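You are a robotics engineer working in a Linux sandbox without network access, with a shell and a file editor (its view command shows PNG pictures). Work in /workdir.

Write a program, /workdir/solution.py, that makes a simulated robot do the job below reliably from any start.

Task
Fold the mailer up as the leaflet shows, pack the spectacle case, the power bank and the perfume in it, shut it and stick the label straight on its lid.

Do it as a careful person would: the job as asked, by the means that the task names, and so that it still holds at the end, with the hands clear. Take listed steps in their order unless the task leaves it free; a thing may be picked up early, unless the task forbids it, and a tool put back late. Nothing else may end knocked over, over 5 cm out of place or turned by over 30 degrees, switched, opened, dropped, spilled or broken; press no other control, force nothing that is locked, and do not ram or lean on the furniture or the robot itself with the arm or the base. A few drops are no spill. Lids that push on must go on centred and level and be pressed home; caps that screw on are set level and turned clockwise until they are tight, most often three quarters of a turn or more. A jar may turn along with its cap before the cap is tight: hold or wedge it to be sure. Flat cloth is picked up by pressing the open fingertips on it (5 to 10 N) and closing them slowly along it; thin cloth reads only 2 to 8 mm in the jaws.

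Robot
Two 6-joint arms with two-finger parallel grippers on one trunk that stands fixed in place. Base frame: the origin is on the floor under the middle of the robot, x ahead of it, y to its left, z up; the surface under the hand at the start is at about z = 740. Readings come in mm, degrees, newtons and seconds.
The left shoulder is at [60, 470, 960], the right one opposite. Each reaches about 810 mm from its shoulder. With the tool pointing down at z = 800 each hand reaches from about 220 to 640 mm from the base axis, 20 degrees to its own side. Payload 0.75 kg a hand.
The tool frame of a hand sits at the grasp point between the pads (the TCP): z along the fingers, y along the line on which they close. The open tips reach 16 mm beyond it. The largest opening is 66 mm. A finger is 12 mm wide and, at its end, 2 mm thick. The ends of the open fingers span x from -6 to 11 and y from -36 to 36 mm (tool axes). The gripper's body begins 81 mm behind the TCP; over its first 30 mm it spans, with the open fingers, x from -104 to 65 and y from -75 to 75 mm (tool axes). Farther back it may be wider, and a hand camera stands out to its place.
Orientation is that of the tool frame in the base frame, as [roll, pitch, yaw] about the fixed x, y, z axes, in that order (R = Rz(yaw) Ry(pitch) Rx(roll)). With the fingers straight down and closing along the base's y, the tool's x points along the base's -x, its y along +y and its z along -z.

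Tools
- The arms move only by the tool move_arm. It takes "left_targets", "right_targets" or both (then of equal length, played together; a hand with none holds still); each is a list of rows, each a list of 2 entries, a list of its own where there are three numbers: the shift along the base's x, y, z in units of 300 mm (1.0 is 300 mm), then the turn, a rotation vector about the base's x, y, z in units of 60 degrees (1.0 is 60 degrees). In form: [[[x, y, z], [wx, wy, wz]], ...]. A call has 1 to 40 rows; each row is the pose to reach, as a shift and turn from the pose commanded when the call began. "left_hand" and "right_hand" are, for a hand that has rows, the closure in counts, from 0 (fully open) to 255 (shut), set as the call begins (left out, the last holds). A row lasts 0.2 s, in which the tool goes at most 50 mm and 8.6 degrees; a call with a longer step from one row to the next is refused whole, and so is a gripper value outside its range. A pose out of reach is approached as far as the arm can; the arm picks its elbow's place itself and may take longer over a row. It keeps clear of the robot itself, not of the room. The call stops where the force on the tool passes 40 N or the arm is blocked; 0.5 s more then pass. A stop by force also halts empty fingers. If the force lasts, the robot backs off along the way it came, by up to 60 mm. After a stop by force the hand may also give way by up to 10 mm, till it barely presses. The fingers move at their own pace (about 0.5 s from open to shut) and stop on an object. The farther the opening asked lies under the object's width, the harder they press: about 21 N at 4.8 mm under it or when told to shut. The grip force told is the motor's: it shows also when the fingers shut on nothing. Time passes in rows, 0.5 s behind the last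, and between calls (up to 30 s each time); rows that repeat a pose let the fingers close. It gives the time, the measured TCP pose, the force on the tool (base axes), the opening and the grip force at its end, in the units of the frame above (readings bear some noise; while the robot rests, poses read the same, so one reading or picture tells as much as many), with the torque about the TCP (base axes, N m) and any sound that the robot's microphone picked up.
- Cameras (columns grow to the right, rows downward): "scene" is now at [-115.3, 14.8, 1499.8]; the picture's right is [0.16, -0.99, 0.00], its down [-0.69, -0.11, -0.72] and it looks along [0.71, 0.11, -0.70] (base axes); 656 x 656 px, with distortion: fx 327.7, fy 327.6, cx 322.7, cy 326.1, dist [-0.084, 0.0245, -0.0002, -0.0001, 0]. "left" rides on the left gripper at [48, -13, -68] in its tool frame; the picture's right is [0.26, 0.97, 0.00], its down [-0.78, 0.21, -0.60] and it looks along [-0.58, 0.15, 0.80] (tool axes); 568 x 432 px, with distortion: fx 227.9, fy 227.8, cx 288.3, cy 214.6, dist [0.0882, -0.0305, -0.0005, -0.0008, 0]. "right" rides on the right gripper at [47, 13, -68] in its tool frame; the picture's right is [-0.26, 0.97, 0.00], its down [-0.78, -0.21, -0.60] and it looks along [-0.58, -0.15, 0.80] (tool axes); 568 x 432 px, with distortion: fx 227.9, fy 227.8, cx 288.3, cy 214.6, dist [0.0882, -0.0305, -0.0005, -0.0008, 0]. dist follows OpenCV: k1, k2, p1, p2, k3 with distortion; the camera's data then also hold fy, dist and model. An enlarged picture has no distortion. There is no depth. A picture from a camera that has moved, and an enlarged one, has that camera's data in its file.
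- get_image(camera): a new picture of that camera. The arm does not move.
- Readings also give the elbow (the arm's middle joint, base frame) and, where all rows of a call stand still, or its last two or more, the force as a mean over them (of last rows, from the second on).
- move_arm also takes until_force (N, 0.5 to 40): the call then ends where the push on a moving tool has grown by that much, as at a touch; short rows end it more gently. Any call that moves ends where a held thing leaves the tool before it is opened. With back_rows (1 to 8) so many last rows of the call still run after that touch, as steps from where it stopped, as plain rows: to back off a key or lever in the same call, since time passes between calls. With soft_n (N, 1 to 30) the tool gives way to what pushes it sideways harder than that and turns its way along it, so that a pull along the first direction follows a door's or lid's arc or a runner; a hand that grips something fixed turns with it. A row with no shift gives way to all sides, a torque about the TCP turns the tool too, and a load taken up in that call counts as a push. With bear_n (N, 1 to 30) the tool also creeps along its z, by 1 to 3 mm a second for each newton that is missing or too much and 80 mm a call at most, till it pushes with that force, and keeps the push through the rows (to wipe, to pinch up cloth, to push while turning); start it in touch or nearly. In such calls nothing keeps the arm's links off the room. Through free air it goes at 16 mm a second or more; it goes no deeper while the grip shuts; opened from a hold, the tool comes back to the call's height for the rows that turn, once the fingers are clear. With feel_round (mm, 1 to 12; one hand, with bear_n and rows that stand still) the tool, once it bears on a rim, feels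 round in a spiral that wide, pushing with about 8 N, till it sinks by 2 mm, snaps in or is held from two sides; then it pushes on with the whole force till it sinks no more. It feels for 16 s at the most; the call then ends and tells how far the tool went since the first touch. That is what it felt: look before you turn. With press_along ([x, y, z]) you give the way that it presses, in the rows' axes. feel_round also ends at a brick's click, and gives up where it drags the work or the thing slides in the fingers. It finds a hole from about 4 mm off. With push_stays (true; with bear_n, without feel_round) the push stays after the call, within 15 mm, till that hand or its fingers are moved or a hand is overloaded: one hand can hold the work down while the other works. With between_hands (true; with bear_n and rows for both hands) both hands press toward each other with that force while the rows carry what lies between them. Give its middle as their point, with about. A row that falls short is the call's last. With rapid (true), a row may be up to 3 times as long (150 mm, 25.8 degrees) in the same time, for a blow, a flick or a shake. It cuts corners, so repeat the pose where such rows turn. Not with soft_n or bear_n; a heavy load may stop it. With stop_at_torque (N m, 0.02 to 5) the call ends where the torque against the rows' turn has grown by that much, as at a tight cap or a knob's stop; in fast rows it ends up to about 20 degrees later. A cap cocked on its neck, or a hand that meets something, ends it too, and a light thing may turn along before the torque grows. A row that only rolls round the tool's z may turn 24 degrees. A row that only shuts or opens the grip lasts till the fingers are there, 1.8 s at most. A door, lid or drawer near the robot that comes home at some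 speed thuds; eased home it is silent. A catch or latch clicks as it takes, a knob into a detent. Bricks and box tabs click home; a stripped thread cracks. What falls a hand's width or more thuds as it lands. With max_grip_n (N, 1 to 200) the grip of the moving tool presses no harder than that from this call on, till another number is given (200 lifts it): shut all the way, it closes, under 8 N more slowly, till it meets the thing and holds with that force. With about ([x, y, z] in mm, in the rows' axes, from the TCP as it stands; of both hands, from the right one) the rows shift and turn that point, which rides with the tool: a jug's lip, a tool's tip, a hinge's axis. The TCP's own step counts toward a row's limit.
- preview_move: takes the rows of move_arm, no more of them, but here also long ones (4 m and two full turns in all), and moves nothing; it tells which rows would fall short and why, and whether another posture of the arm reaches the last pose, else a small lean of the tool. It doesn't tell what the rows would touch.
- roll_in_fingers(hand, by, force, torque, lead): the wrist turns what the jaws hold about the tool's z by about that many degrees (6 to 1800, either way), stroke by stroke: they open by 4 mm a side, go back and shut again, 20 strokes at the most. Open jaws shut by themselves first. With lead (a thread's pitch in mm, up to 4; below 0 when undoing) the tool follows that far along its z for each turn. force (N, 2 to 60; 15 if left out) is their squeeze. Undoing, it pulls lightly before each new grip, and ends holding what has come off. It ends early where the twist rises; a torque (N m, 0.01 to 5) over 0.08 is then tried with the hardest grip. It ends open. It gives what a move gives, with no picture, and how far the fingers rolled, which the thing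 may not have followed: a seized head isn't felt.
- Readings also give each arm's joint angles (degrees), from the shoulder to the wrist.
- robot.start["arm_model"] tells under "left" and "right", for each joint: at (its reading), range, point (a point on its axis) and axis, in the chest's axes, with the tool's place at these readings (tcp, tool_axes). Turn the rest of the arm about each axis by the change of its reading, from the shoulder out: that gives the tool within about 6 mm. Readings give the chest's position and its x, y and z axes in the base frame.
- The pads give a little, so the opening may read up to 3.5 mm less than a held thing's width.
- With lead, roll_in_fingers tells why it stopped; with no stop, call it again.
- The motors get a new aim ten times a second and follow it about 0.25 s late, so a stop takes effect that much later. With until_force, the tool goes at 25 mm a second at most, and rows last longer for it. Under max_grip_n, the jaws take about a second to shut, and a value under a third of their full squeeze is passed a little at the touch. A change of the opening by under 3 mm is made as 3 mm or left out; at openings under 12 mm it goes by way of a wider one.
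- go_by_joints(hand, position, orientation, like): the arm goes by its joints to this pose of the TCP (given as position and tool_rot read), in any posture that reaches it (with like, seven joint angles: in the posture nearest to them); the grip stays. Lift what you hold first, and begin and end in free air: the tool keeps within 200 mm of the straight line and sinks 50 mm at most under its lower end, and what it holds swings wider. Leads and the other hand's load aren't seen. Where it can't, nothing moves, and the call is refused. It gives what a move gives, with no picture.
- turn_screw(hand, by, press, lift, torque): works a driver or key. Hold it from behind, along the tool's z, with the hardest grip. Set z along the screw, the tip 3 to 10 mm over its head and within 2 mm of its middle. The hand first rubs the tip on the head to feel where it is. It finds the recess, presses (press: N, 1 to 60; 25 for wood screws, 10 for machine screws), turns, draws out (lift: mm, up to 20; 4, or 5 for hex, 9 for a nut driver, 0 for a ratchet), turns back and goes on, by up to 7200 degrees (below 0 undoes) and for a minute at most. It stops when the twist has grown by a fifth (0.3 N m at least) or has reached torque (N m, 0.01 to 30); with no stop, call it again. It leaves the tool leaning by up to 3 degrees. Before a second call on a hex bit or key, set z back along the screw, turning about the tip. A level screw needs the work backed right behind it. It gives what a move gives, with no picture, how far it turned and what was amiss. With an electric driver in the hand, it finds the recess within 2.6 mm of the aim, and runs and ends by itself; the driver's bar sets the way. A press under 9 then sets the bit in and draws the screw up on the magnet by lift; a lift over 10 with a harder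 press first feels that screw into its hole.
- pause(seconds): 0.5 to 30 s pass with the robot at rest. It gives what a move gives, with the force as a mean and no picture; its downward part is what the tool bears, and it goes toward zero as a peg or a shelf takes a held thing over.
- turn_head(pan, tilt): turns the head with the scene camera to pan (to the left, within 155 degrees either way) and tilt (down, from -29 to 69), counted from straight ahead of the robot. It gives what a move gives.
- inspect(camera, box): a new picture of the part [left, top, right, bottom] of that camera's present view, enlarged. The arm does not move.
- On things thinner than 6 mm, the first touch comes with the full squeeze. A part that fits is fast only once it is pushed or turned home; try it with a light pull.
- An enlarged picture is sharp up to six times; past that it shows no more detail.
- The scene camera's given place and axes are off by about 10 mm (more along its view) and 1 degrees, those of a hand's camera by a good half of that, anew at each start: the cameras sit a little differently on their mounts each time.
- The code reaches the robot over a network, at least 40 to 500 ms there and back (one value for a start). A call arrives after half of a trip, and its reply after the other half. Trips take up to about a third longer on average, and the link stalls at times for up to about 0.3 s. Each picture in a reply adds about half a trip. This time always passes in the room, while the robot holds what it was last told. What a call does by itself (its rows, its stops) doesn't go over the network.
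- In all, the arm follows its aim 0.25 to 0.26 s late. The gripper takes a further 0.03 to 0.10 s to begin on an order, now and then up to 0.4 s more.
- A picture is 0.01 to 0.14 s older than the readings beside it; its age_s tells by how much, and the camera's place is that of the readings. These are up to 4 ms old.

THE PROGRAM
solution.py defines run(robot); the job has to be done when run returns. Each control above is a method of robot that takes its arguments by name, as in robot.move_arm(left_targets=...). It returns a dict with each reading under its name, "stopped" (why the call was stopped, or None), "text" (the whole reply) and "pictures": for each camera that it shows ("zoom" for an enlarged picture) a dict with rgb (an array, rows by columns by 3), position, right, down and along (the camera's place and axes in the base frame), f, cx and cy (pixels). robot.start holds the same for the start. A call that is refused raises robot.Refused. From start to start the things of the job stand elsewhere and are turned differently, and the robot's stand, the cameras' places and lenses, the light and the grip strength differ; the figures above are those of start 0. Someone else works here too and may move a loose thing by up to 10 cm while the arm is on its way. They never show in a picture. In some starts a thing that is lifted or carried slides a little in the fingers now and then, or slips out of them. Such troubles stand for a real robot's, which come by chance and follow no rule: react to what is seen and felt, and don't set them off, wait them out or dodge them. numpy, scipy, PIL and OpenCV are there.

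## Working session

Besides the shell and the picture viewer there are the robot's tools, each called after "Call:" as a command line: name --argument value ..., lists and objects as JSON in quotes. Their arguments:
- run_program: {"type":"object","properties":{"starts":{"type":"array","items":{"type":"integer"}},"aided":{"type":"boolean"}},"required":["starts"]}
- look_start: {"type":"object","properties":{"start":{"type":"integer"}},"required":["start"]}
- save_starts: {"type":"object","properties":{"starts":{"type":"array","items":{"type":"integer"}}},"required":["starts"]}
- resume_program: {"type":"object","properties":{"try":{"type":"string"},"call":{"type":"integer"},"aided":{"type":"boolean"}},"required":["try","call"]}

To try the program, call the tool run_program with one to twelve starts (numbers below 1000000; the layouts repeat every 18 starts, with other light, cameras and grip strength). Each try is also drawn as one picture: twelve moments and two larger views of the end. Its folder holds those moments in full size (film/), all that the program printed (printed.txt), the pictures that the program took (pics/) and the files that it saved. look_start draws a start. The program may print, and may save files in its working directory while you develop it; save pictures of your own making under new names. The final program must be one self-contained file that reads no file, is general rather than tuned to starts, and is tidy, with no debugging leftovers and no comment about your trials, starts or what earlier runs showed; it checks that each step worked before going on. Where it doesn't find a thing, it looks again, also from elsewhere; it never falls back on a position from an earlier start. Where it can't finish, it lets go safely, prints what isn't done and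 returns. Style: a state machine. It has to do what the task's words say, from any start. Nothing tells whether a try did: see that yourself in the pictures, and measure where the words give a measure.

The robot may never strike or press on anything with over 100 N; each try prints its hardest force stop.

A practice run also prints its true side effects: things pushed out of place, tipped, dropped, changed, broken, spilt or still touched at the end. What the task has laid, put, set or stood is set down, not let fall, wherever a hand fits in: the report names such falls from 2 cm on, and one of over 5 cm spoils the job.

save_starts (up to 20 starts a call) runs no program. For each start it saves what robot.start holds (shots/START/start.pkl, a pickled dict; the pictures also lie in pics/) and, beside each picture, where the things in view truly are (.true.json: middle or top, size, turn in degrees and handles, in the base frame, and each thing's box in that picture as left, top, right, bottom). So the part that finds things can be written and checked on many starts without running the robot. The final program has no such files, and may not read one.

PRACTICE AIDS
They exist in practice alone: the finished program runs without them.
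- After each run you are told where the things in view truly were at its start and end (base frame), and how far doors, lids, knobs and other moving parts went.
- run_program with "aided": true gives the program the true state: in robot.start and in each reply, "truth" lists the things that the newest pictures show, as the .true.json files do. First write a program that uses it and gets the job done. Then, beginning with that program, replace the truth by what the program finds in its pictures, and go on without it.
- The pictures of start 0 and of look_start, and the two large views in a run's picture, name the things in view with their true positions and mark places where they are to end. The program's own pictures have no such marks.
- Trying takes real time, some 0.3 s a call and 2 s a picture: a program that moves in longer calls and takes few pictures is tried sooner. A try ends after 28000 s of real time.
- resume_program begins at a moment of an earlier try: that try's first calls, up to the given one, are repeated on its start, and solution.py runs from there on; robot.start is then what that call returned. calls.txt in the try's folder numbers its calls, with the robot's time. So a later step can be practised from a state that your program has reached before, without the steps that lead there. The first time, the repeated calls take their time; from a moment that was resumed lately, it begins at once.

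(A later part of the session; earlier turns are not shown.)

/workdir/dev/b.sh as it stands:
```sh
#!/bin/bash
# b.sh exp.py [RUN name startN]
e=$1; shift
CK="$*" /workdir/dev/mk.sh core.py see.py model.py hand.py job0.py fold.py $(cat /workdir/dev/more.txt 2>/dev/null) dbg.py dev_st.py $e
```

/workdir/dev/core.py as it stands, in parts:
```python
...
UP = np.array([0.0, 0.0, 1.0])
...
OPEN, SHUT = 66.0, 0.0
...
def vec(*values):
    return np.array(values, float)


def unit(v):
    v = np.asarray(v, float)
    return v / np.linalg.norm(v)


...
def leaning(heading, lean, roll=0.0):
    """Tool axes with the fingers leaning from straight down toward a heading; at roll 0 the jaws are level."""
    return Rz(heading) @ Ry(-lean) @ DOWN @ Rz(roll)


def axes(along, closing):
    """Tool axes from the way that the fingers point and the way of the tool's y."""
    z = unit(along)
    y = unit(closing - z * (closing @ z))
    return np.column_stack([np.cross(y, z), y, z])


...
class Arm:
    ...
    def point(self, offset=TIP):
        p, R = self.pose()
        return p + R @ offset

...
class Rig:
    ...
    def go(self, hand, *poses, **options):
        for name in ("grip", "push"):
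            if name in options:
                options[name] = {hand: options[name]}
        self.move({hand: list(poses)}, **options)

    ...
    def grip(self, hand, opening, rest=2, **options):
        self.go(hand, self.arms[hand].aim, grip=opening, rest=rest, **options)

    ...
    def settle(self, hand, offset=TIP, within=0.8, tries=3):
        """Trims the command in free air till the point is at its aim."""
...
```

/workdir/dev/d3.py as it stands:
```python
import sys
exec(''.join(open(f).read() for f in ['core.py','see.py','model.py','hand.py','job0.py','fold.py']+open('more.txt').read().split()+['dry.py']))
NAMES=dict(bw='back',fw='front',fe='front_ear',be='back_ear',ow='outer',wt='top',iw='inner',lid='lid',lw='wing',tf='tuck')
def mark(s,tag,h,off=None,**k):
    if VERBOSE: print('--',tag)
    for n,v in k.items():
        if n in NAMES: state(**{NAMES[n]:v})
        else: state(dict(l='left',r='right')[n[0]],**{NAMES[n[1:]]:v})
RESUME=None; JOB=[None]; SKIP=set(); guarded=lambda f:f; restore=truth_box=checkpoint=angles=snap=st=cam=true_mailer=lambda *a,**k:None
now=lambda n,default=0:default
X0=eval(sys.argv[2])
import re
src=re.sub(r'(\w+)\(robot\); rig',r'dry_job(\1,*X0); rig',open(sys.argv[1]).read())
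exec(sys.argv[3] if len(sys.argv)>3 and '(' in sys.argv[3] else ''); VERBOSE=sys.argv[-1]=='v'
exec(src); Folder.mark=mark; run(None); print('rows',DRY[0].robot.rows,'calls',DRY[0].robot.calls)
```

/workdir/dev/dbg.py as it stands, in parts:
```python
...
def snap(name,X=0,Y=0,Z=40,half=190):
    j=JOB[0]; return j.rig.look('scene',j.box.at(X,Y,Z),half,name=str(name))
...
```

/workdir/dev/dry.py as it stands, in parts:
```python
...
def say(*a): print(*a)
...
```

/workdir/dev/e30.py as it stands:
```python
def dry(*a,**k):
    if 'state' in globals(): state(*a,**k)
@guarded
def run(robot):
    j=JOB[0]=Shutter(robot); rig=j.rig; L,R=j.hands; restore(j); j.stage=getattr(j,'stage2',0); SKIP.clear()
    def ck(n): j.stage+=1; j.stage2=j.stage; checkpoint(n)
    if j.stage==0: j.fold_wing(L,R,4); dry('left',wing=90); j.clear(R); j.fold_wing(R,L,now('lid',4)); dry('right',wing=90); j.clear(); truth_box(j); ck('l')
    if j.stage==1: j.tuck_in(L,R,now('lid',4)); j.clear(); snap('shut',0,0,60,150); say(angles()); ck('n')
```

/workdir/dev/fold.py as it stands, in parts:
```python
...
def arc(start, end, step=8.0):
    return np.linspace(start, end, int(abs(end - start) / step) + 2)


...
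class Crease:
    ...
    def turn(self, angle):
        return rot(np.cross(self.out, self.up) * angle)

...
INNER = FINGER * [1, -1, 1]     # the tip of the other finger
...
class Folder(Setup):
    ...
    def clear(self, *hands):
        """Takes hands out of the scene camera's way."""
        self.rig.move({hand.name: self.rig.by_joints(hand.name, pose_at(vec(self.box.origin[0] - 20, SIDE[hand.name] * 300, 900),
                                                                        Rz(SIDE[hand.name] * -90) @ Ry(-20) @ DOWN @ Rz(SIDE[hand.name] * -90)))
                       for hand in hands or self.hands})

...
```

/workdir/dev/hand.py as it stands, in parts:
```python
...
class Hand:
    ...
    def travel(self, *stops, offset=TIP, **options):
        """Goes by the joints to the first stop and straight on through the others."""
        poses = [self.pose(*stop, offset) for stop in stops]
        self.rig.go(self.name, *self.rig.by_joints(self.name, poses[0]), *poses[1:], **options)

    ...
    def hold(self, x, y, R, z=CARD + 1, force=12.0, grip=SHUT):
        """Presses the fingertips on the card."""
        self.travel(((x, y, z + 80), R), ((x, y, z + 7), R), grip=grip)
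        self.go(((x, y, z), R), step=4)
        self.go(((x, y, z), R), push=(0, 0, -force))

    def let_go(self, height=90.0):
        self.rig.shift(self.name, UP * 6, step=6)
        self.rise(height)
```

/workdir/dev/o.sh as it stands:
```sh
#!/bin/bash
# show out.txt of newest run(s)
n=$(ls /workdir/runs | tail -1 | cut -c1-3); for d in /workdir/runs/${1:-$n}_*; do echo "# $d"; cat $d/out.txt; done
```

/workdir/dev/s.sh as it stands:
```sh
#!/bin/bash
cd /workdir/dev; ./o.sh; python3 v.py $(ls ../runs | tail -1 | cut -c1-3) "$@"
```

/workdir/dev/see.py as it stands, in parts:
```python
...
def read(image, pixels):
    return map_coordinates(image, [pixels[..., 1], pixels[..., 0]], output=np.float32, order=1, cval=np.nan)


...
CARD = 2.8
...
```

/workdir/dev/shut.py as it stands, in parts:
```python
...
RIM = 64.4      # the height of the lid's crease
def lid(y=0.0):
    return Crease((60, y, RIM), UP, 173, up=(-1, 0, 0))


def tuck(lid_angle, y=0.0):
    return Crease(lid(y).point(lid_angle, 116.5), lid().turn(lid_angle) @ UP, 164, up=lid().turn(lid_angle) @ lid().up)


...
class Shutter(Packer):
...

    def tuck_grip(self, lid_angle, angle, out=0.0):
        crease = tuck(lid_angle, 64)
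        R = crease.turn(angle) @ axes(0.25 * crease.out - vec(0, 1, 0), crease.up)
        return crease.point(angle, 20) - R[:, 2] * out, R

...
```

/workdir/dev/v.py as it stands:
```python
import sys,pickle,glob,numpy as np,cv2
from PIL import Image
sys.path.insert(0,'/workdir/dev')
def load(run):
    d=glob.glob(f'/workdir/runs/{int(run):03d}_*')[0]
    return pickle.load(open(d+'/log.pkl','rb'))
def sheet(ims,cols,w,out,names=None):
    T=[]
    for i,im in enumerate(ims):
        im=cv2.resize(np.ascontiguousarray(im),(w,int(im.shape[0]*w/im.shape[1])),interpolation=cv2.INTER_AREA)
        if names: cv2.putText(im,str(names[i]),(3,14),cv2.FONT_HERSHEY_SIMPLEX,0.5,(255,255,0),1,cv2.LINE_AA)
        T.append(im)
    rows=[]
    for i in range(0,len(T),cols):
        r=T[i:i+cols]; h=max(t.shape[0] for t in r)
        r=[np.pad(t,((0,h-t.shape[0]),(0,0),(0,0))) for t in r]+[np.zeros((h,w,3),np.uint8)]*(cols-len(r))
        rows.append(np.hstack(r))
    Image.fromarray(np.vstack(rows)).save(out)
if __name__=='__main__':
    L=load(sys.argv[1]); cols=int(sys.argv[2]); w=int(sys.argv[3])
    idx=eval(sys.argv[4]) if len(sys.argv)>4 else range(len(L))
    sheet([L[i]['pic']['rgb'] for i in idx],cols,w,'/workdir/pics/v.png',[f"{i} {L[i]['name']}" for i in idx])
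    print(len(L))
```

View /workdir/pics/v.png

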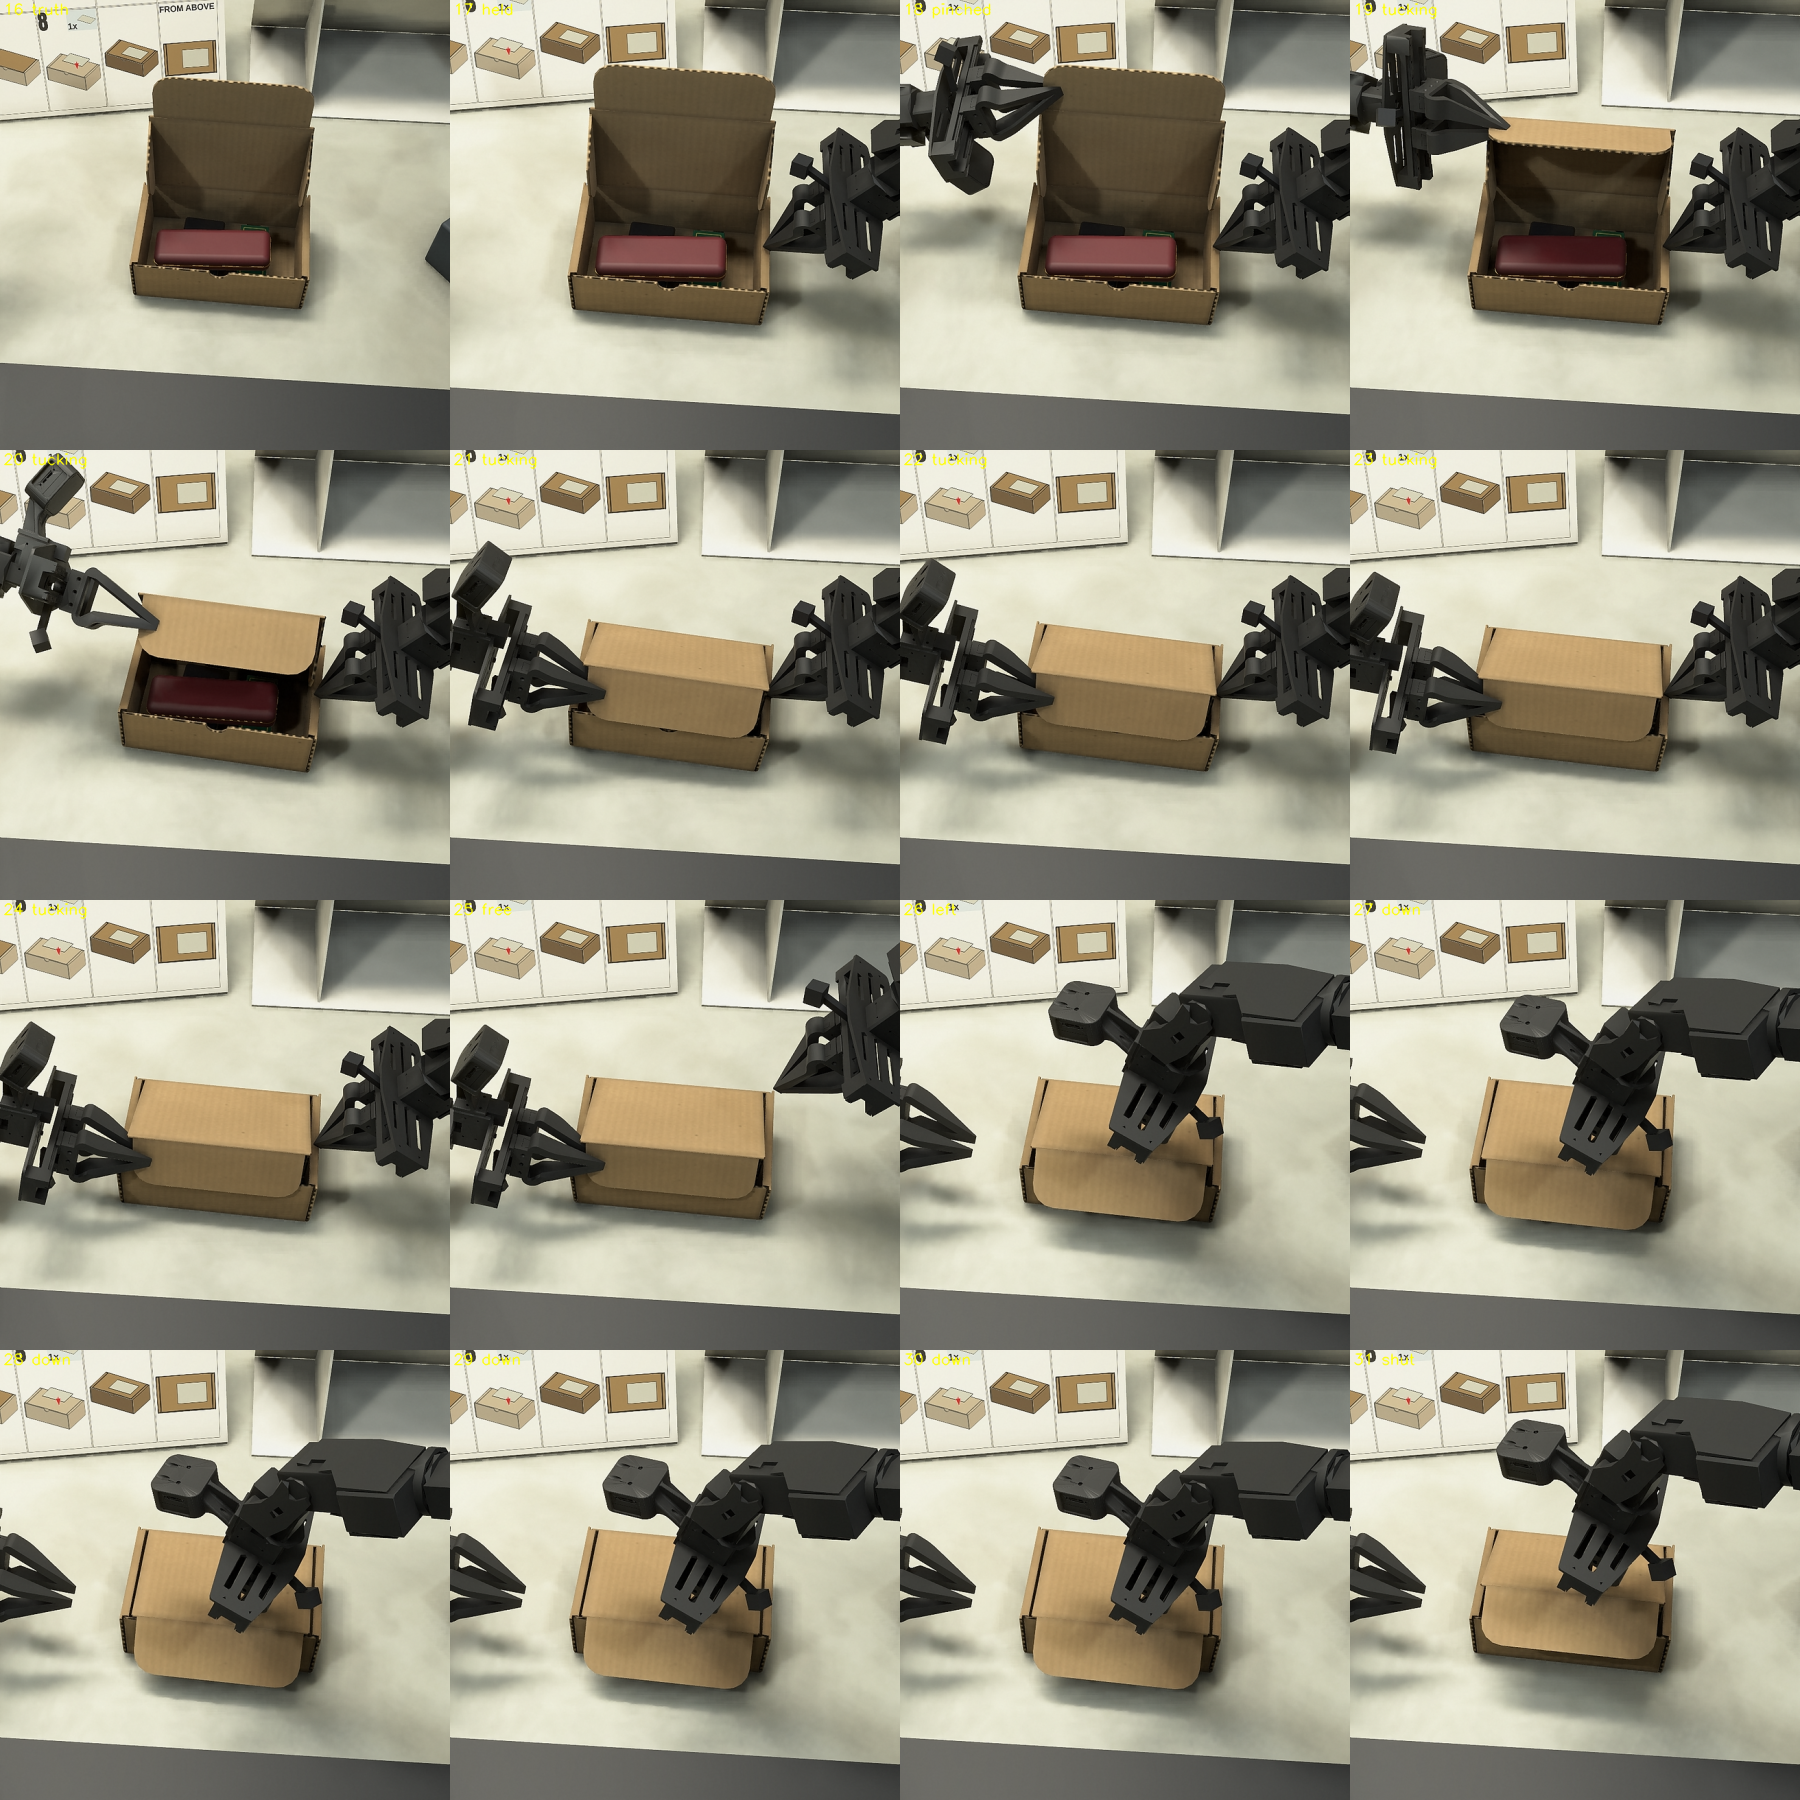

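```bash
cd /workdir/dev; grep -o 'tf=[0-9-]*' ../runs/05[23]_*/out.txt | awk -F: '{printf "%s ",$2}'; echo; grep -n 'tf=' ../runs/053_*/out.txt | sed 's/[a-z]*=-\?[0-9]*? //g' | head; python3 - <<'E'
from v import *
L=load(57); T=L[-1]['truth']
for n in ('mailer tuck flap','mailer lid','mailer left lid wing','mailer front wall'): print(T[n])
E
```

```text
tf=16 tf=16 tf=16 
7:gripped l [-106.6  325.2   10.9] F [-0.9  0.2  2. ] g 33.7 bw=89 fw=89 lfe=90 liw=98 llw=6 low=90 lwt=82 lid=10 tf=16 [381.  21.  -3.] t 0
8:over l [  0.5 -36.2  97. ] F [-2.4  5.3  0. ] g 33.7 bw=89 fw=89 lwt=82 lid=10 rfe=90 riw=99 row=90 rwt=80 tf=16 [381.  21.  -3.] t 0
9:set l [  2.2 -38.3  24.8] F [-5.1  7.3 20.5] g 33.7 bw=88 fw=90 lfe=90 liw=98 lid=7 rfe=90 riw=99 row=90 rwt=80 [396.  18.  -2.] t 0
{'name': 'mailer tuck flap', 'centre': [319.0, 9.0, 867.0], 'handles': [[299.0, 10.0, 864.0]], 'moves': 'turns', 'axis': [-0.06, -1.0, 0.0], 'pivot': [347.0, 8.0, 871.0], 'now': 44.0, 'shut_open': [90.0, 0.0], 't': 756.4}
{'name': 'mailer lid', 'centre': [393.0, 5.0, 838.0], 'moves': 'turns', 'axis': [-0.06, -1.0, 0.0], 'pivot': [440.0, 2.0, 804.0], 'now': 53.2, 'shut_open': [90.0, 0.0], 't': 756.4}
{'name': 'mailer left lid wing', 'centre': [384.0, 90.0, 819.0], 'handles': [[361.0, 89.0, 808.0]], 'moves': 'turns', 'axis': [-0.81, 0.05, 0.58], 'pivot': [399.0, 92.0, 837.0], 'now': 95.6, 'shut_open': [90.0, 0.0], 't': 756.4}
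{'name': 'mailer front wall', 'centre': [324.0, 10.0, 773.0], 'moves': 'turns', 'axis': [0.06, 1.0, 0.0], 'pivot': [323.0, 10.0, 741.0], 'now': 91.0, 'shut_open': [90.0, 0.0], 't': 749.2}
```

```bash
cd /workdir/dev; python3 - <<'E'
s=open('shut.py').read()
a=s.index("    def tuck_grip")
s=s[:a]+'''    def crease_tuck(self, hand, rest):
        """Pinches the tuck from the side and turns it forward about its crease."""
        def stop(t, out=0.0):
            crease = tuck(rest + t / 25, 66)
            R = crease.turn(1.08 * t) @ axes(vec(0, -1, 0), crease.up)
            return crease.point(t, 27) - R[:, 2] * out, R

        hand.travel(stop(0, 90), stop(0), grip=50)
        hand.settle()
        self.rig.grip(hand.name, SHUT)
        self.mark('pinched', hand)
        hand.go(*map(stop, arc(0, 84)), step=14, rest=1)
        self.mark('rolled', hand)
        hand.go(*map(stop, arc(84, 44)), step=14)
        hand.go(stop(44), grip=16, rest=1)
        hand.go(stop(44, 60))
        self.mark('creased', hand)

    @staticmethod
    def straddle(lid_angle, angle, slack=0.0):
        """The stop and the opening at which one finger lies on the lid and the other on the tuck."""
        on_tuck, on_lid = tuck(lid_angle, 55).point(angle, 30, CARD / 2), lid(55).point(lid_angle, 88, CARD / 2 + slack)
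        across = unit(on_tuck - on_lid)
        R = axes(0.55 * np.cross(across, vec(0, 1, 0)) - vec(0, 1, 0), across)
        return ((on_tuck + on_lid) / 2, R), np.linalg.norm(on_tuck - on_lid)

    def fold_tuck(self, hand, rest, peak):
        (point, R), _ = self.straddle(rest, 40, 4)
        hand.travel((point - R[:, 2] * 80, R), (point - R[:, 2] * 15, R), grip=OPEN)
        hand.settle()
        self.mark('astride', hand)
        for angle, slack, force in ((50, 4, 1), (70, 4, 3), (90, 3, 5), (110, 1, 4), (135, 0, 2), (peak, 0, 0)):
            stop, gap = self.straddle(rest + 2, angle, slack)
            hand.go(stop, grip=gap, step=8, rest=1, push=-force * UP)
            self.mark('folding', hand)

    def lower_lid(self, hand):
        for angles, angle in (((10, 20), 124), ((30, 40, 50), 122), ((58,), 120), ((63,), 117), ((68,), 113)):
            hand.go(*[self.straddle(a, angle)[0] for a in angles], grip=self.straddle(0, angle)[1], step=9,
                    push=[lid().force(a, 100) for a in angles])
            self.mark('lowering', hand)
        R = axes(vec(0, -1, -0.8), vec(-1, 0, 0))
        for angle, force in ((71, 2), (80, 3), (86, 4), (90, 5), (91, 12)):
            hand.go((lid(50).point(angle, 92, CARD / 2), R), offset=INNER, grip=OPEN, step=5, push=-force * UP, rest=1)
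            self.mark('down', hand, INNER)
        hand.let_go(130)
        self.mark('shut', hand)
'''
open('shut.py','w').write(s)
s=open('e30.py').read()
a=s.index("    if j.stage==1")
s=s[:a]+'''    if j.stage==1:
        R.hold(-5,95,leaning(-90,35,180),z=RIM+2,force=9); j.crease_tuck(L,now('lid',4)); dry(tuck=44); ck('m')
    if j.stage==2: j.fold_tuck(L,now('lid',5),140); dry(tuck=122); j.lower_lid(L); R.let_go(130); dry(lid=90,tuck=90); j.clear(); snap('shut',0,0,60,150); say(angles()); ck('n')
'''
open('e30.py','w').write(s)
E
python3 d3.py e30.py 380,15,0 "state(back=89,front=90,lid=3,front_ear=90,back_ear=90,outer=90,top=90,inner=90)" v | tail -58 | grep -v '^--'
```

```text
let_go:697 l n=2 [-12.  20. 115.] [  62.   34.   79.  -22.   58. -108.] 
fold_wing:1339 l n=5 [-50. 190. 135.] [  54.    5.  121.  -25.   44. -110.] 
clear:863 l n=34 [-20. 285. 160.] [ 18.   0. 122.  24.  54.   5.] 
hold:691 r n=20 [ -5. -95.  73.] [ 40.  28. 105.  52.  34.  89.] 
hold:692 r n=2 [ -5. -95.  66.] [ 40.  29. 105.  53.  33.  88.] 
hold:693 r n=3 [ -5. -95.  66.] [ 40.  29. 105.  53.  33.  88.] 
crease_tuck:1349 l n=24 [ 50.  66. 208.] [ 25.  34. 106. 110.  74.  33.] 
crease_tuck:1351 l n=1 [ 50.  66. 208.] [ 25.  34. 106. 110.  74.  33.] 
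crease_tuck:1353 l n=23 [ 18.  66. 179.] [ 27.  35. 113. 113.  76. -69.] 
crease_tuck:1355 l n=13 [ 28.  66. 198.] [ 26.  33. 111. 112.  75. -20.] 
crease_tuck:1356 l n=1 [ 28.  66. 198.] [ 26.  33. 111. 112.  75. -20.] 
crease_tuck:1357 l n=2 [ 28. 126. 198.] [ 18.  30. 117. 105.  80. -22.] 
fold_tuck:1370 l n=26 [ 50.  68. 181.] [ 23.  44.  79.  77.  85. 121.] 
fold_tuck:1375 l n=3 [ 38.  55. 175.] [ 26.  41.  83.  77.  79. 114.] 
fold_tuck:1375 l n=2 [ 36.  55. 170.] [ 26.  38.  87.  76.  74. 105.] 
fold_tuck:1375 l n=2 [ 35.  55. 165.] [27. 35. 91. 76. 69. 96.] 
fold_tuck:1375 l n=2 [ 35.  55. 160.] [28. 33. 94. 77. 63. 87.] 
fold_tuck:1375 l n=2 [ 38.  55. 155.] [29. 31. 99. 80. 56. 73.] 
fold_tuck:1375 l n=1 [ 39.  55. 154.] [ 29.  30. 100.  81.  54.  70.] 
lower_lid:1380 l n=3 [ 16.  55. 149.] [ 31.  27. 107.  86.  51.  61.] 
lower_lid:1380 l n=6 [-21.  55. 116.] [ 39.  24. 124. 124.  42.   2.] 
lower_lid:1380 l n=2 [-28.  55. 104.] [ 41.  26. 127. 135.  45. -14.] 
lower_lid:1380 l n=2 [-31.  55.  96.] [ 42.  28. 129. 140.  47. -21.] 
lower_lid:1380 l n=2 [-35.  55.  88.] [ 43.  29. 130. 145.  49. -27.] 
lower_lid:1385 l n=6 [-61.  50.  96.] [ 42.  23. 120.  95.  35.  49.] 
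lower_lid:1385 l n=3 [-64.  50.  82.] [ 43.  25. 121.  99.  36.  45.] 
lower_lid:1385 l n=2 [-66.  50.  72.] [ 43.  27. 121. 102.  36.  42.] 
lower_lid:1385 l n=2 [-66.  50.  66.] [ 43.  28. 121. 103.  36.  40.] 
lower_lid:1385 l n=3 [-66.  50.  64.] [ 43.  28. 121. 104.  36.  40.] 
let_go:696 l n=4 [-66.  50.  70.] [ 43.  27. 121. 102.  36.  41.] 
let_go:697 l n=2 [-66.  50. 120.] [ 43.  19. 121.  90.  35.  56.] 
let_go:696 r n=3 [ -5. -95.  72.] [ 40.  28. 105.  52.  34.  89.] 
let_go:697 r n=2 [ -5. -95. 117.] [ 40.  23. 104.  45.  38.  98.] 
clear:863 l n=22 [-20. 285. 160.] [ 18.   0. 122.  24.  54.   5.] 
None
rows 476 calls 66
```

```bash
cd /workdir/dev; ./b.sh e30.py 057 l start5
```

```text
resume 057_start5 call 483
```

Call:
resume_program --try "057_start5" --call 483 --aided true

```text
start 5: the program ran to its end; ended at 768 s after 59 calls; force stops 0; side effects: none; picture: runs/058_start5/film.png
truly, at the start (base frame, mm): mailer middle [298.0, 5.0, 741.0], turned -68.0 degrees; spectacle case middle [339.0, 521.0, 753.0], turned 92.0 degrees; mailer inside top [302.0, 6.0, 743.0], turned -68.0 degrees; power bank middle [429.0, 335.0, 750.0], turned 102.0 degrees; perfume middle [271.0, 335.0, 753.0], turned -89.0 degrees; label middle [349.0, -355.0, 815.0], turned -51.0 degrees; mailer right outer wall middle [346.0, -116.0, 741.0], turned to -0.0 degrees (shut 90.0, open 0.0); mailer back wall middle [383.0, 38.0, 741.0], turned to -0.0 degrees (shut 90.0, open 0.0); mailer right back ear middle [426.0, -75.0, 741.0], turned to 0.0 degrees (shut 90.0, open 0.0); mailer right wall top middle [359.0, -148.0, 741.0], turned to 0.0 degrees (shut 90.0, open 0.0); mailer front wall middle [214.0, -28.0, 741.0], turned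 to 0.0 degrees (shut 90.0, open 0.0); mailer right front ear middle [260.0, -141.0, 741.0], turned to -0.0 degrees (shut 90.0, open 0.0); mailer right inner wall middle [372.0, -180.0, 741.0], turned to 0.0 degrees (shut 90.0, open 0.0); mailer right lid wing middle [506.0, -31.0, 741.0], turned to 0.0 degrees (shut 90.0, open 0.0); mailer lid middle [465.0, 71.0, 741.0], turned to -0.0 degrees (shut 90.0, open 0.0); mailer left back ear middle [336.0, 151.0, 741.0], turned to 0.0 degrees (shut 90.0, open 0.0)
truly, at the end (base frame, mm): mailer middle [368.0, 12.0, 741.0], turned -86.0 degrees; spectacle case middle [355.0, 21.0, 779.0], turned 95.0 degrees; power bank middle [371.0, 37.0, 753.0], turned 0.0 degrees; perfume middle [369.0, -26.0, 756.0], turned -177.0 degrees; label middle [349.0, -355.0, 815.0], turned -51.0 degrees; label feeder middle [388.0, -324.0, 777.0], turned -51.0 degrees; mailer left wall top middle [361.0, 107.0, 805.0], turned to 81.6 degrees (shut 90.0, open 0.0); mailer left lid wing middle [359.0, 97.0, 819.0], turned to 93.2 degrees (shut 90.0, open 0.0); mailer left outer wall middle [361.0, 110.0, 773.0], turned to 89.6 degrees (shut 90.0, open 0.0); mailer left inner wall middle [361.0, 103.0, 774.0], turned to 97.7 degrees (shut 90.0, open 0.0); mailer left front ear middle [329.0, 104.0, 771.0], turned to 89.5 degrees (shut 90.0, open 0.0); mailer right wall top middle [374.0, -83.0, 805.0], turned to 80.3 degrees (shut 90.0, open 0.0); mailer right lid wing middle [370.0, -75.0, 819.0], turned to 91.8 degrees (shut 90.0, open 0.0); mailer right outer wall middle [374.0, -87.0, 773.0], turned to 89.6 degrees (shut 90.0, open 0.0); mailer right inner wall middle [374.0, -80.0, 775.0], turned to 98.9 degrees (shut 90.0, open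 0.0); mailer lid middle [379.0, 12.0, 838.0], turned to 53.3 degrees (shut 90.0, open 0.0)
truly, parts that move: mailer right outer wall turns from 90 (shut) to 0 (open) degrees: -0 at the start, -0 to 90.4 on the way, 89.6 at the end; mailer back wall turns from 90 (shut) to 0 (open) degrees: -0 at the start, -0 to 91.2 on the way, 91.2 at the end; mailer right back ear turns from 90 (shut) to 0 (open) degrees: 0 at the start, 0 to 0 on the way, 0 at the end; mailer right wall top turns from 90 (shut) to 0 (open) degrees: 0 at the start, 0 to 80.3 on the way, 80.3 at the end; mailer front wall turns from 90 (shut) to 0 (open) degrees: 0 at the start, 0 to 90.9 on the way, 90.8 at the end; mailer right front ear turns from 90 (shut) to 0 (open) degrees: -0 at the start, -0 to 90 on the way, 89.9 at the end; mailer right inner wall turns from 90 (shut) to 0 (open) degrees: 0 at the start, 0 to 99 on the way, 98.9 at the end; mailer right lid wing turns from 90 (shut) to 0 (open) degrees: 0 at the start, 0 to 172 on the way, 91.8 at the end
```

```bash
cd /workdir/dev; cat > f.sh <<'E'
#!/bin/bash
sed 's/[a-z]*=-\?[0-9]*? //g; s/\(liw\|low\|lwt\|riw\|row\|rwt\|lfe\|rfe\|lbe\|rbe\)=[0-9]* //g'
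E
chmod +x f.sh; ./s.sh 5 360 "range(1,21)" | ./f.sh
```

```text
# /workdir/runs/058_start5
pinched l [ 53.2  65.5 207.7] F [-2.1  1.6  1.2] g 2.0 bw=89 fw=90 llw=93 lid=4 rlw=92 [377.   9.  -2.] t 0
rolled l [ 19.6  65.7 177.7] F [-0.1  2.7  1.1] g 2.0 bw=89 fw=90 llw=93 lid=8 rlw=92 tf=87 [377.   9.  -2.] t 0
creased l [ 31.4 125.7 193.7] F [ 3.2 -1.8 -2.7] g 16.0 bw=89 fw=90 llw=93 lid=4 rlw=92 tf=44 [377.   9.  -2.] t 0
## checkpoint m 497 724.6
astride l [ 51.5  68.7 180.2] F [ 1.3 -1.1 -2.2] g 65.6 bw=89 fw=90 llw=93 lid=4 rlw=92 tf=44 [377.   9.  -2.] t 0
folding l [ 39.8  58.7 171.9] F [ 4.9 -1.8 -2.1] g 55.8 bw=90 fw=90 llw=93 lid=10 rlw=92 tf=44 [377.   9.  -2.] t 0
folding l [ 38.5  59.1 166.7] F [ 5.7 -1.5 -1.2] g 51.9 bw=91 fw=90 llw=93 lid=15 rlw=92 tf=45 [377.   9.  -2.] t 0
folding l [ 37.8  61.1 160.5] F [ 5.8 -1.9  1.1] g 46.1 bw=91 fw=90 llw=93 lid=20 rlw=92 tf=45 [377.   9.  -2.] t 0
folding l [ 39.3  60.5 160.2] F [3.3 1.2 3.1] g 37.4 bw=91 fw=90 llw=93 lid=21 rlw=92 tf=44 [377.   9.  -2.] t 0
folding l [ 44.5  62.2 152.8] F [ 6.1 -1.3  0. ] g 25.2 bw=91 fw=90 llw=93 lid=21 rlw=92 tf=44 [377.   9.  -2.] t 0
folding l [ 47.3  61.6 153.9] F [ 4.7 -1.6 -1. ] g 21.9 bw=91 fw=90 llw=93 lid=19 rlw=92 tf=44 [378.   9.  -2.] t 0
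lowering l [ 21.9  60.9 148.4] F [ 5.5 -1.2 -0.8] g 29.6 fw=90 llw=93 lid=32 rlw=92 tf=44 [373.  10.   1.] t 0
lowering l [-18.1  58.4 114.1] F [0.2 1.  4. ] g 29.8 fw=90 llw=93 lid=67 rlw=92 tf=44 [373.  10.   1.] t 0
lowering l [-25.3  58.5 101.7] F [ 2.1 -0.9  3.1] g 32.3 fw=90 llw=93 lid=76 rlw=92 tf=44 [373.  10.   1.] t 0
lowering l [-29.5  58.5  94.4] F [ 1.7 -0.2  2.4] g 32.5 llw=93 lid=81 rlw=92 tf=44 [373.  10.   1.] t 0
lowering l [-33.4  58.6  87.8] F [1.2 1.1 4.6] g 35.0 fw=90 llw=93 lid=86 rlw=92 tf=41 [373.  10.   1.] t 0
down l [-27.7  52.7  92.2] F [ 0.2  0.1 -2.4] g 66.0 fw=91 llw=93 lid=70 rlw=92 tf=40 [368.  12.   4.] t 0
down l [-30.9  54.8  78.4] F [ 0.2 -0.2  1.9] g 66.0 fw=91 llw=93 lid=81 rlw=92 tf=42 [368.  12.   4.] t 0
down l [-31.5  54.5  70.6] F [-0.1 -1.2  6.1] g 66.0 fw=91 llw=93 lid=87 rlw=92 tf=41 [368.  12.   4.] t 0
down l [-31.1  52.3  69.9] F [-0.3  2.  12.8] g 66.0 fw=91 llw=93 lid=87 rlw=92 tf=36 [368.  12.   4.] t 0
down l [-30.6  50.8  69.5] F [-0.   0.4 19.1] g 66.0 fw=91 llw=93 lid=87 rlw=92 tf=33 [368.  12.   4.] t 0
shut l [-65.2  50.3 120.3] F [-0.1  1.1 -1.6] g 66.0 fw=91 llw=93 lid=59 rlw=92 tf=37 [368.  12.   4.] t 0
llw=93 lid=53 rlw=92 tf=38
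## checkpoint n 542 768.0
real 195 robot 768.0 calls 542
22
```

View /workdir/pics/v.png

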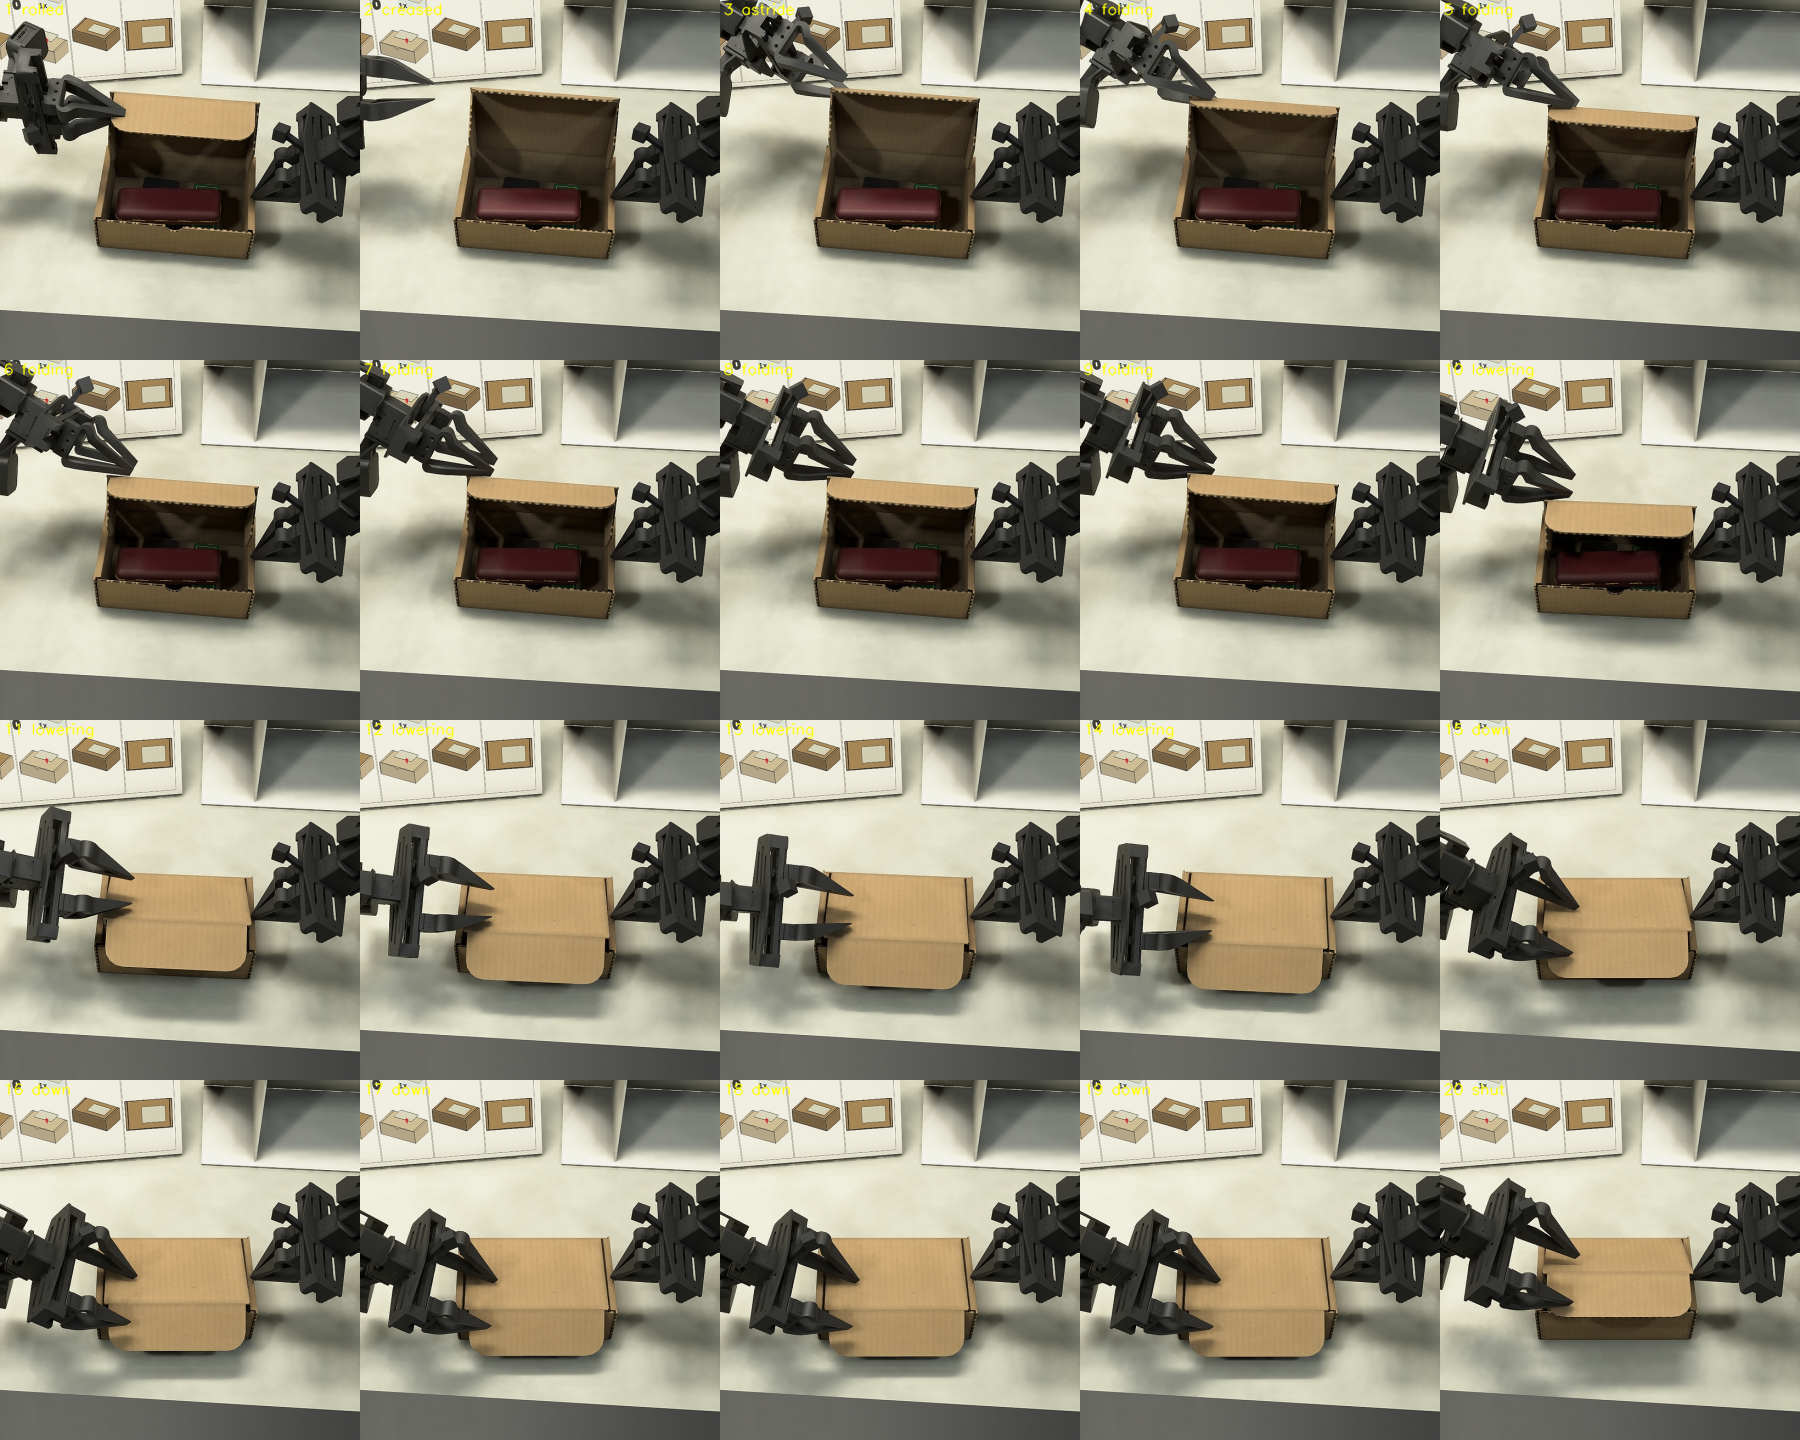

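```bash
cd /workdir/dev; python3 - <<'E'
s=open('shut.py').read()
a=s.index("    def crease_tuck")
s=s[:a]+'''    @staticmethod
    def straddle(lid_angle, angle, slack=0.0):
        """The stop and the opening at which one finger lies on the lid and the other on the tuck."""
        on_tuck, on_lid = tuck(lid_angle, 55).point(angle, 32, CARD / 2), lid(55).point(lid_angle, 86, CARD / 2 + slack)
        across = unit(on_tuck - on_lid)
        inward = np.cross(across, vec(0, 1, 0))
        return ((on_tuck + on_lid) / 2 - 4 * inward, axes(0.55 * inward - vec(0, 1, 0), across)), np.linalg.norm(on_tuck - on_lid)

    def fold_tuck(self, rest, peak):
        """The right hand pinches the tuck and turns it forward; the left takes it over and squeezes it toward the lid."""
        left, right = self.hands

        def pinch(t, out=0.0):
            crease = tuck(rest + t / 40, 66)
            R = crease.turn(1.05 * t) @ axes(vec(0, -1, 0), -crease.up)
            return crease.point(t, 27) - R[:, 2] * out, R

        right.travel(pinch(0, 90), pinch(0), grip=50)
        right.settle()
        self.rig.grip("right", SHUT)
        self.mark('pinched', right)
        right.go(*map(pinch, arc(0, 82)), step=14, rest=1, push=[-UP * min(4.5, t / 8) for t in arc(0, 82)])
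        self.mark('rolled', right)
        (point, R), gap = self.straddle(rest + 2, 82, 3)
        left.travel((point - R[:, 2] * 80, R), (point - R[:, 2] * 12, R), grip=OPEN)
        left.settle()
        self.mark('astride', left)
        left.go((point, R), grip=gap, step=5, push=-2 * UP)
        self.mark('taken', left)
        right.go(pinch(84), grip=12)
        left.go((point, R), push=-5 * UP)
        right.go(pinch(84, 70))
        self.mark('alone', left)
        for angle, slack, force in ((100, 2, 5), (115, 0, 4), (peak, 0, 3)):
            stop, gap = self.straddle(rest + 2, angle, slack)
            left.go(stop, grip=gap, step=8, rest=1, push=-force * UP)
            self.mark('folding', left)

    def lower_lid(self, hand):
        for angles, angle in (((10, 20), 124), ((30, 40, 50), 122), ((58,), 120), ((63,), 117), ((68,), 113)):
            hand.go(*[self.straddle(a, angle)[0] for a in angles], grip=self.straddle(0, angle)[1], step=9, push=-3 * UP)
            self.mark('lowering', hand)
        R = axes(vec(0, -1, -0.8), vec(-1, 0, 0))
        for angle, force in ((73, 2), (80, 3), (86, 4), (90, 5), (91, 12)):
            hand.go((lid(50).point(angle, 92, CARD / 2 + 3), R), offset=INNER, grip=OPEN, step=5, push=-force * UP, rest=1)
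            self.mark('down', hand, INNER)
        hand.let_go(130)
        self.mark('shut', hand)
'''
open('shut.py','w').write(s)
s=open('e30.py').read()
a=s.index("    if j.stage==1")
s=s[:a]+'''    if j.stage==1: j.fold_tuck(now('lid',4),132); dry(tuck=130); ck('m')
    if j.stage==2: R.hold(-5,95,leaning(-90,35,180),z=RIM+2,force=9); j.lower_lid(L); R.let_go(130); dry(lid=90,tuck=90); j.clear(); snap('shut',0,0,60,150); say(angles()); ck('n')
'''
open('e30.py','w').write(s)
E
python3 d3.py e30.py 380,15,0 "state(back=89,front=90,lid=3,front_ear=90,back_ear=90,outer=90,top=90,inner=90)" v | tail -52 | grep -v '^--' | head -22; ./b.sh e30.py 057 l start5
```

```text
fold_wing:1323 r n=34 [-35. -60. 135.] [  64.   29.   84.  -22.   59. -106.] 
hold:691 r n=4 [-12. -20.  62.] [  64.   44.   73.  -23.   56. -105.] 
hold:692 r n=2 [-12. -20.  55.] [  64.   44.   73.  -23.   55. -104.] 
hold:693 r n=3 [-12. -20.  55.] [  64.   44.   73.  -23.   55. -104.] 
fold_wing:1327 l n=24 [122. 134. 123.] [  19.   33.  108.  104.   49. -139.] 
fold_wing:1331 l n=6 [ 71. 133. 117.] [  22.   29.  119.  113.   50. -148.] 
fold_wing:1331 l n=3 [ 55. 120. 114.] [  23.   30.  118.  107.   52. -146.] 
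fold_wing:1331 l n=4 [ 49.  91. 115.] [  25.   33.  110.   99.   55. -140.] 
fold_wing:1331 l n=4 [ 62.  61. 118.] [  27.   37.  101.   94.   55. -133.] l.wing/rail=-1
fold_wing:1334 l n=2 [ 55.  53. 120.] [  28.   36.  102.   95.   54. -134.] l.wing/rail=-7
fold_wing:1336 l n=1 [ 55.  53. 120.] [  28.   36.  102.   95.   54. -134.] l.wing/rail=-7
fold_wing:1337 l n=6 [ 55. 164. 135.] [  14.   29.  112.   86.   64. -137.] 
let_go:696 r n=3 [-12. -20.  61.] [  64.   44.   73.  -23.   56. -105.] 
let_go:697 r n=2 [-12. -20. 115.] [  64.   39.   70.  -21.   63. -108.] 
fold_wing:1339 r n=5 [ -50. -190.  135.] [  57.    9.  116.  -25.   46. -107.] 
clear:863 r n=30 [ -20. -315.  160.] [ 18.   0. 122.  24.  54.   5.] 
fold_wing:1323 l n=24 [-35.  60. 135.] [  62.   24.   92.  -23.   56. -106.] 
hold:691 l n=4 [-12.  20.  62.] [  62.   39.   82.  -24.   52. -104.] 
hold:692 l n=2 [-12.  20.  55.] [  62.   40.   82.  -24.   51. -104.] 
hold:693 l n=3 [-12.  20.  55.] [  62.   40.   82.  -24.   51. -104.] 
fold_wing:1327 r n=26 [ 122. -134.  123.] [  23.   34.  105.  107.   47. -138.] 
fold_wing:1331 r n=6 [  71. -133.  117.] [  26.   30.  117.  116.   47. -147.] 
resume 057_start5 call 483Traceback (most recent call last):
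  File "/workdir/dev/d3.py", line 15, in <module>
    exec(src); Folder.mark=mark; run(None); print('rows',DRY[0].robot.rows,'calls',DRY[0].robot.calls)
                                 ~~~^^^^^^
  File "<string>", line 8, in run
  File "<string>", line 1363, in fold_tuck
  File "<string>", line 674, in go
  File "<string>", line 1437, in dry_move
  File "<string>", line 285, in move
  File "<string>", line 1434, in dry_rows
  File "<string>", line 277, in rows_for
  File "<string>", line 189, in row_after
Trouble: the right hand does not reach
```

```bash
cd /workdir/dev; sed -i 's/axes(vec(0, -1, 0), -crease.up)/axes(vec(0, -1, 0), crease.up)/' shut.py
python3 d3.py e30.py 380,15,0 "state(back=89,front=90,lid=3,front_ear=90,back_ear=90,outer=90,top=90,inner=90)" v | grep -v '^--' | tail -34 ; ./b.sh e30.py 057 l start5
```

```text
let_go:697 l n=2 [-12.  20. 115.] [  62.   34.   79.  -22.   58. -108.] 
fold_wing:1339 l n=5 [-50. 190. 135.] [  54.    5.  121.  -25.   44. -110.] 
clear:863 l n=34 [-20. 285. 160.] [ 18.   0. 122.  24.  54.   5.] 
fold_tuck:1359 r n=24 [ 50. -66. 208.] [ 29.  35. 103. 112.  71.  34.] 
fold_tuck:1361 r n=1 [ 50. -66. 208.] [ 29.  35. 103. 112.  71.  34.] 
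fold_tuck:1363 r n=23 [ 21. -66. 181.] [ 31.  36. 109. 116.  73. -61.] 
fold_tuck:1366 l n=25 [ 42.  66. 174.] [ 25.  36.  88.  75.  73. 102.] 
fold_tuck:1369 l n=3 [ 38.  55. 170.] [ 26.  37.  88.  76.  72. 102.] 
fold_tuck:1371 r n=2 [ 21. -66. 180.] [ 31.  36. 109. 116.  73. -63.] 
fold_tuck:1372 l n=1 [ 38.  55. 170.] [ 26.  37.  88.  76.  72. 102.] 
fold_tuck:1373 r n=2 [  21. -136.  180.] [ 21.  33. 116. 109.  79. -66.] 
fold_tuck:1377 l n=2 [ 38.  55. 165.] [27. 35. 92. 76. 67. 93.] 
fold_tuck:1377 l n=1 [ 38.  55. 161.] [28. 33. 94. 77. 63. 87.] 
fold_tuck:1377 l n=2 [ 40.  55. 158.] [29. 31. 97. 78. 58. 77.] 
hold:691 r n=33 [ -5. -95.  73.] [ 40.  28. 105.  52.  34.  89.] 
hold:692 r n=2 [ -5. -95.  66.] [ 40.  29. 105.  53.  33.  88.] 
hold:693 r n=3 [ -5. -95.  66.] [ 40.  29. 105.  53.  33.  88.] 
lower_lid:1382 l n=4 [ 16.  55. 151.] [ 31.  27. 107.  85.  51.  62.] 
lower_lid:1382 l n=9 [-22.  55. 118.] [ 39.  24. 125. 124.  42.   3.] 
lower_lid:1382 l n=2 [-29.  55. 106.] [ 41.  26. 128. 135.  44. -13.] 
lower_lid:1382 l n=2 [-33.  55.  98.] [ 43.  27. 129. 140.  47. -21.] 
lower_lid:1382 l n=2 [-36.  55.  90.] [ 44.  29. 130. 145.  49. -27.] 
lower_lid:1386 l n=6 [-61.  50.  96.] [ 42.  23. 120.  95.  35.  49.] 
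lower_lid:1386 l n=3 [-64.  50.  85.] [ 43.  25. 121.  99.  35.  45.] 
lower_lid:1386 l n=2 [-65.  50.  75.] [ 43.  26. 121. 101.  36.  43.] 
lower_lid:1386 l n=2 [-66.  50.  69.] [ 43.  27. 121. 103.  36.  41.] 
lower_lid:1386 l n=3 [-66.  50.  67.] [ 43.  28. 121. 103.  36.  40.] 
let_go:696 l n=4 [-66.  50.  73.] [ 43.  27. 121. 102.  36.  42.] 
let_go:697 l n=2 [-66.  50. 120.] [ 43.  19. 121.  91.  35.  56.] 
let_go:696 r n=3 [ -5. -95.  72.] [ 40.  28. 105.  52.  34.  89.] 
let_go:697 r n=2 [ -5. -95. 117.] [ 40.  23. 104.  45.  38.  98.] 
clear:863 l n=22 [-20. 285. 160.] [ 18.   0. 122.  24.  54.   5.] 
None
rows 473 calls 64
resume 057_start5 call 483
```

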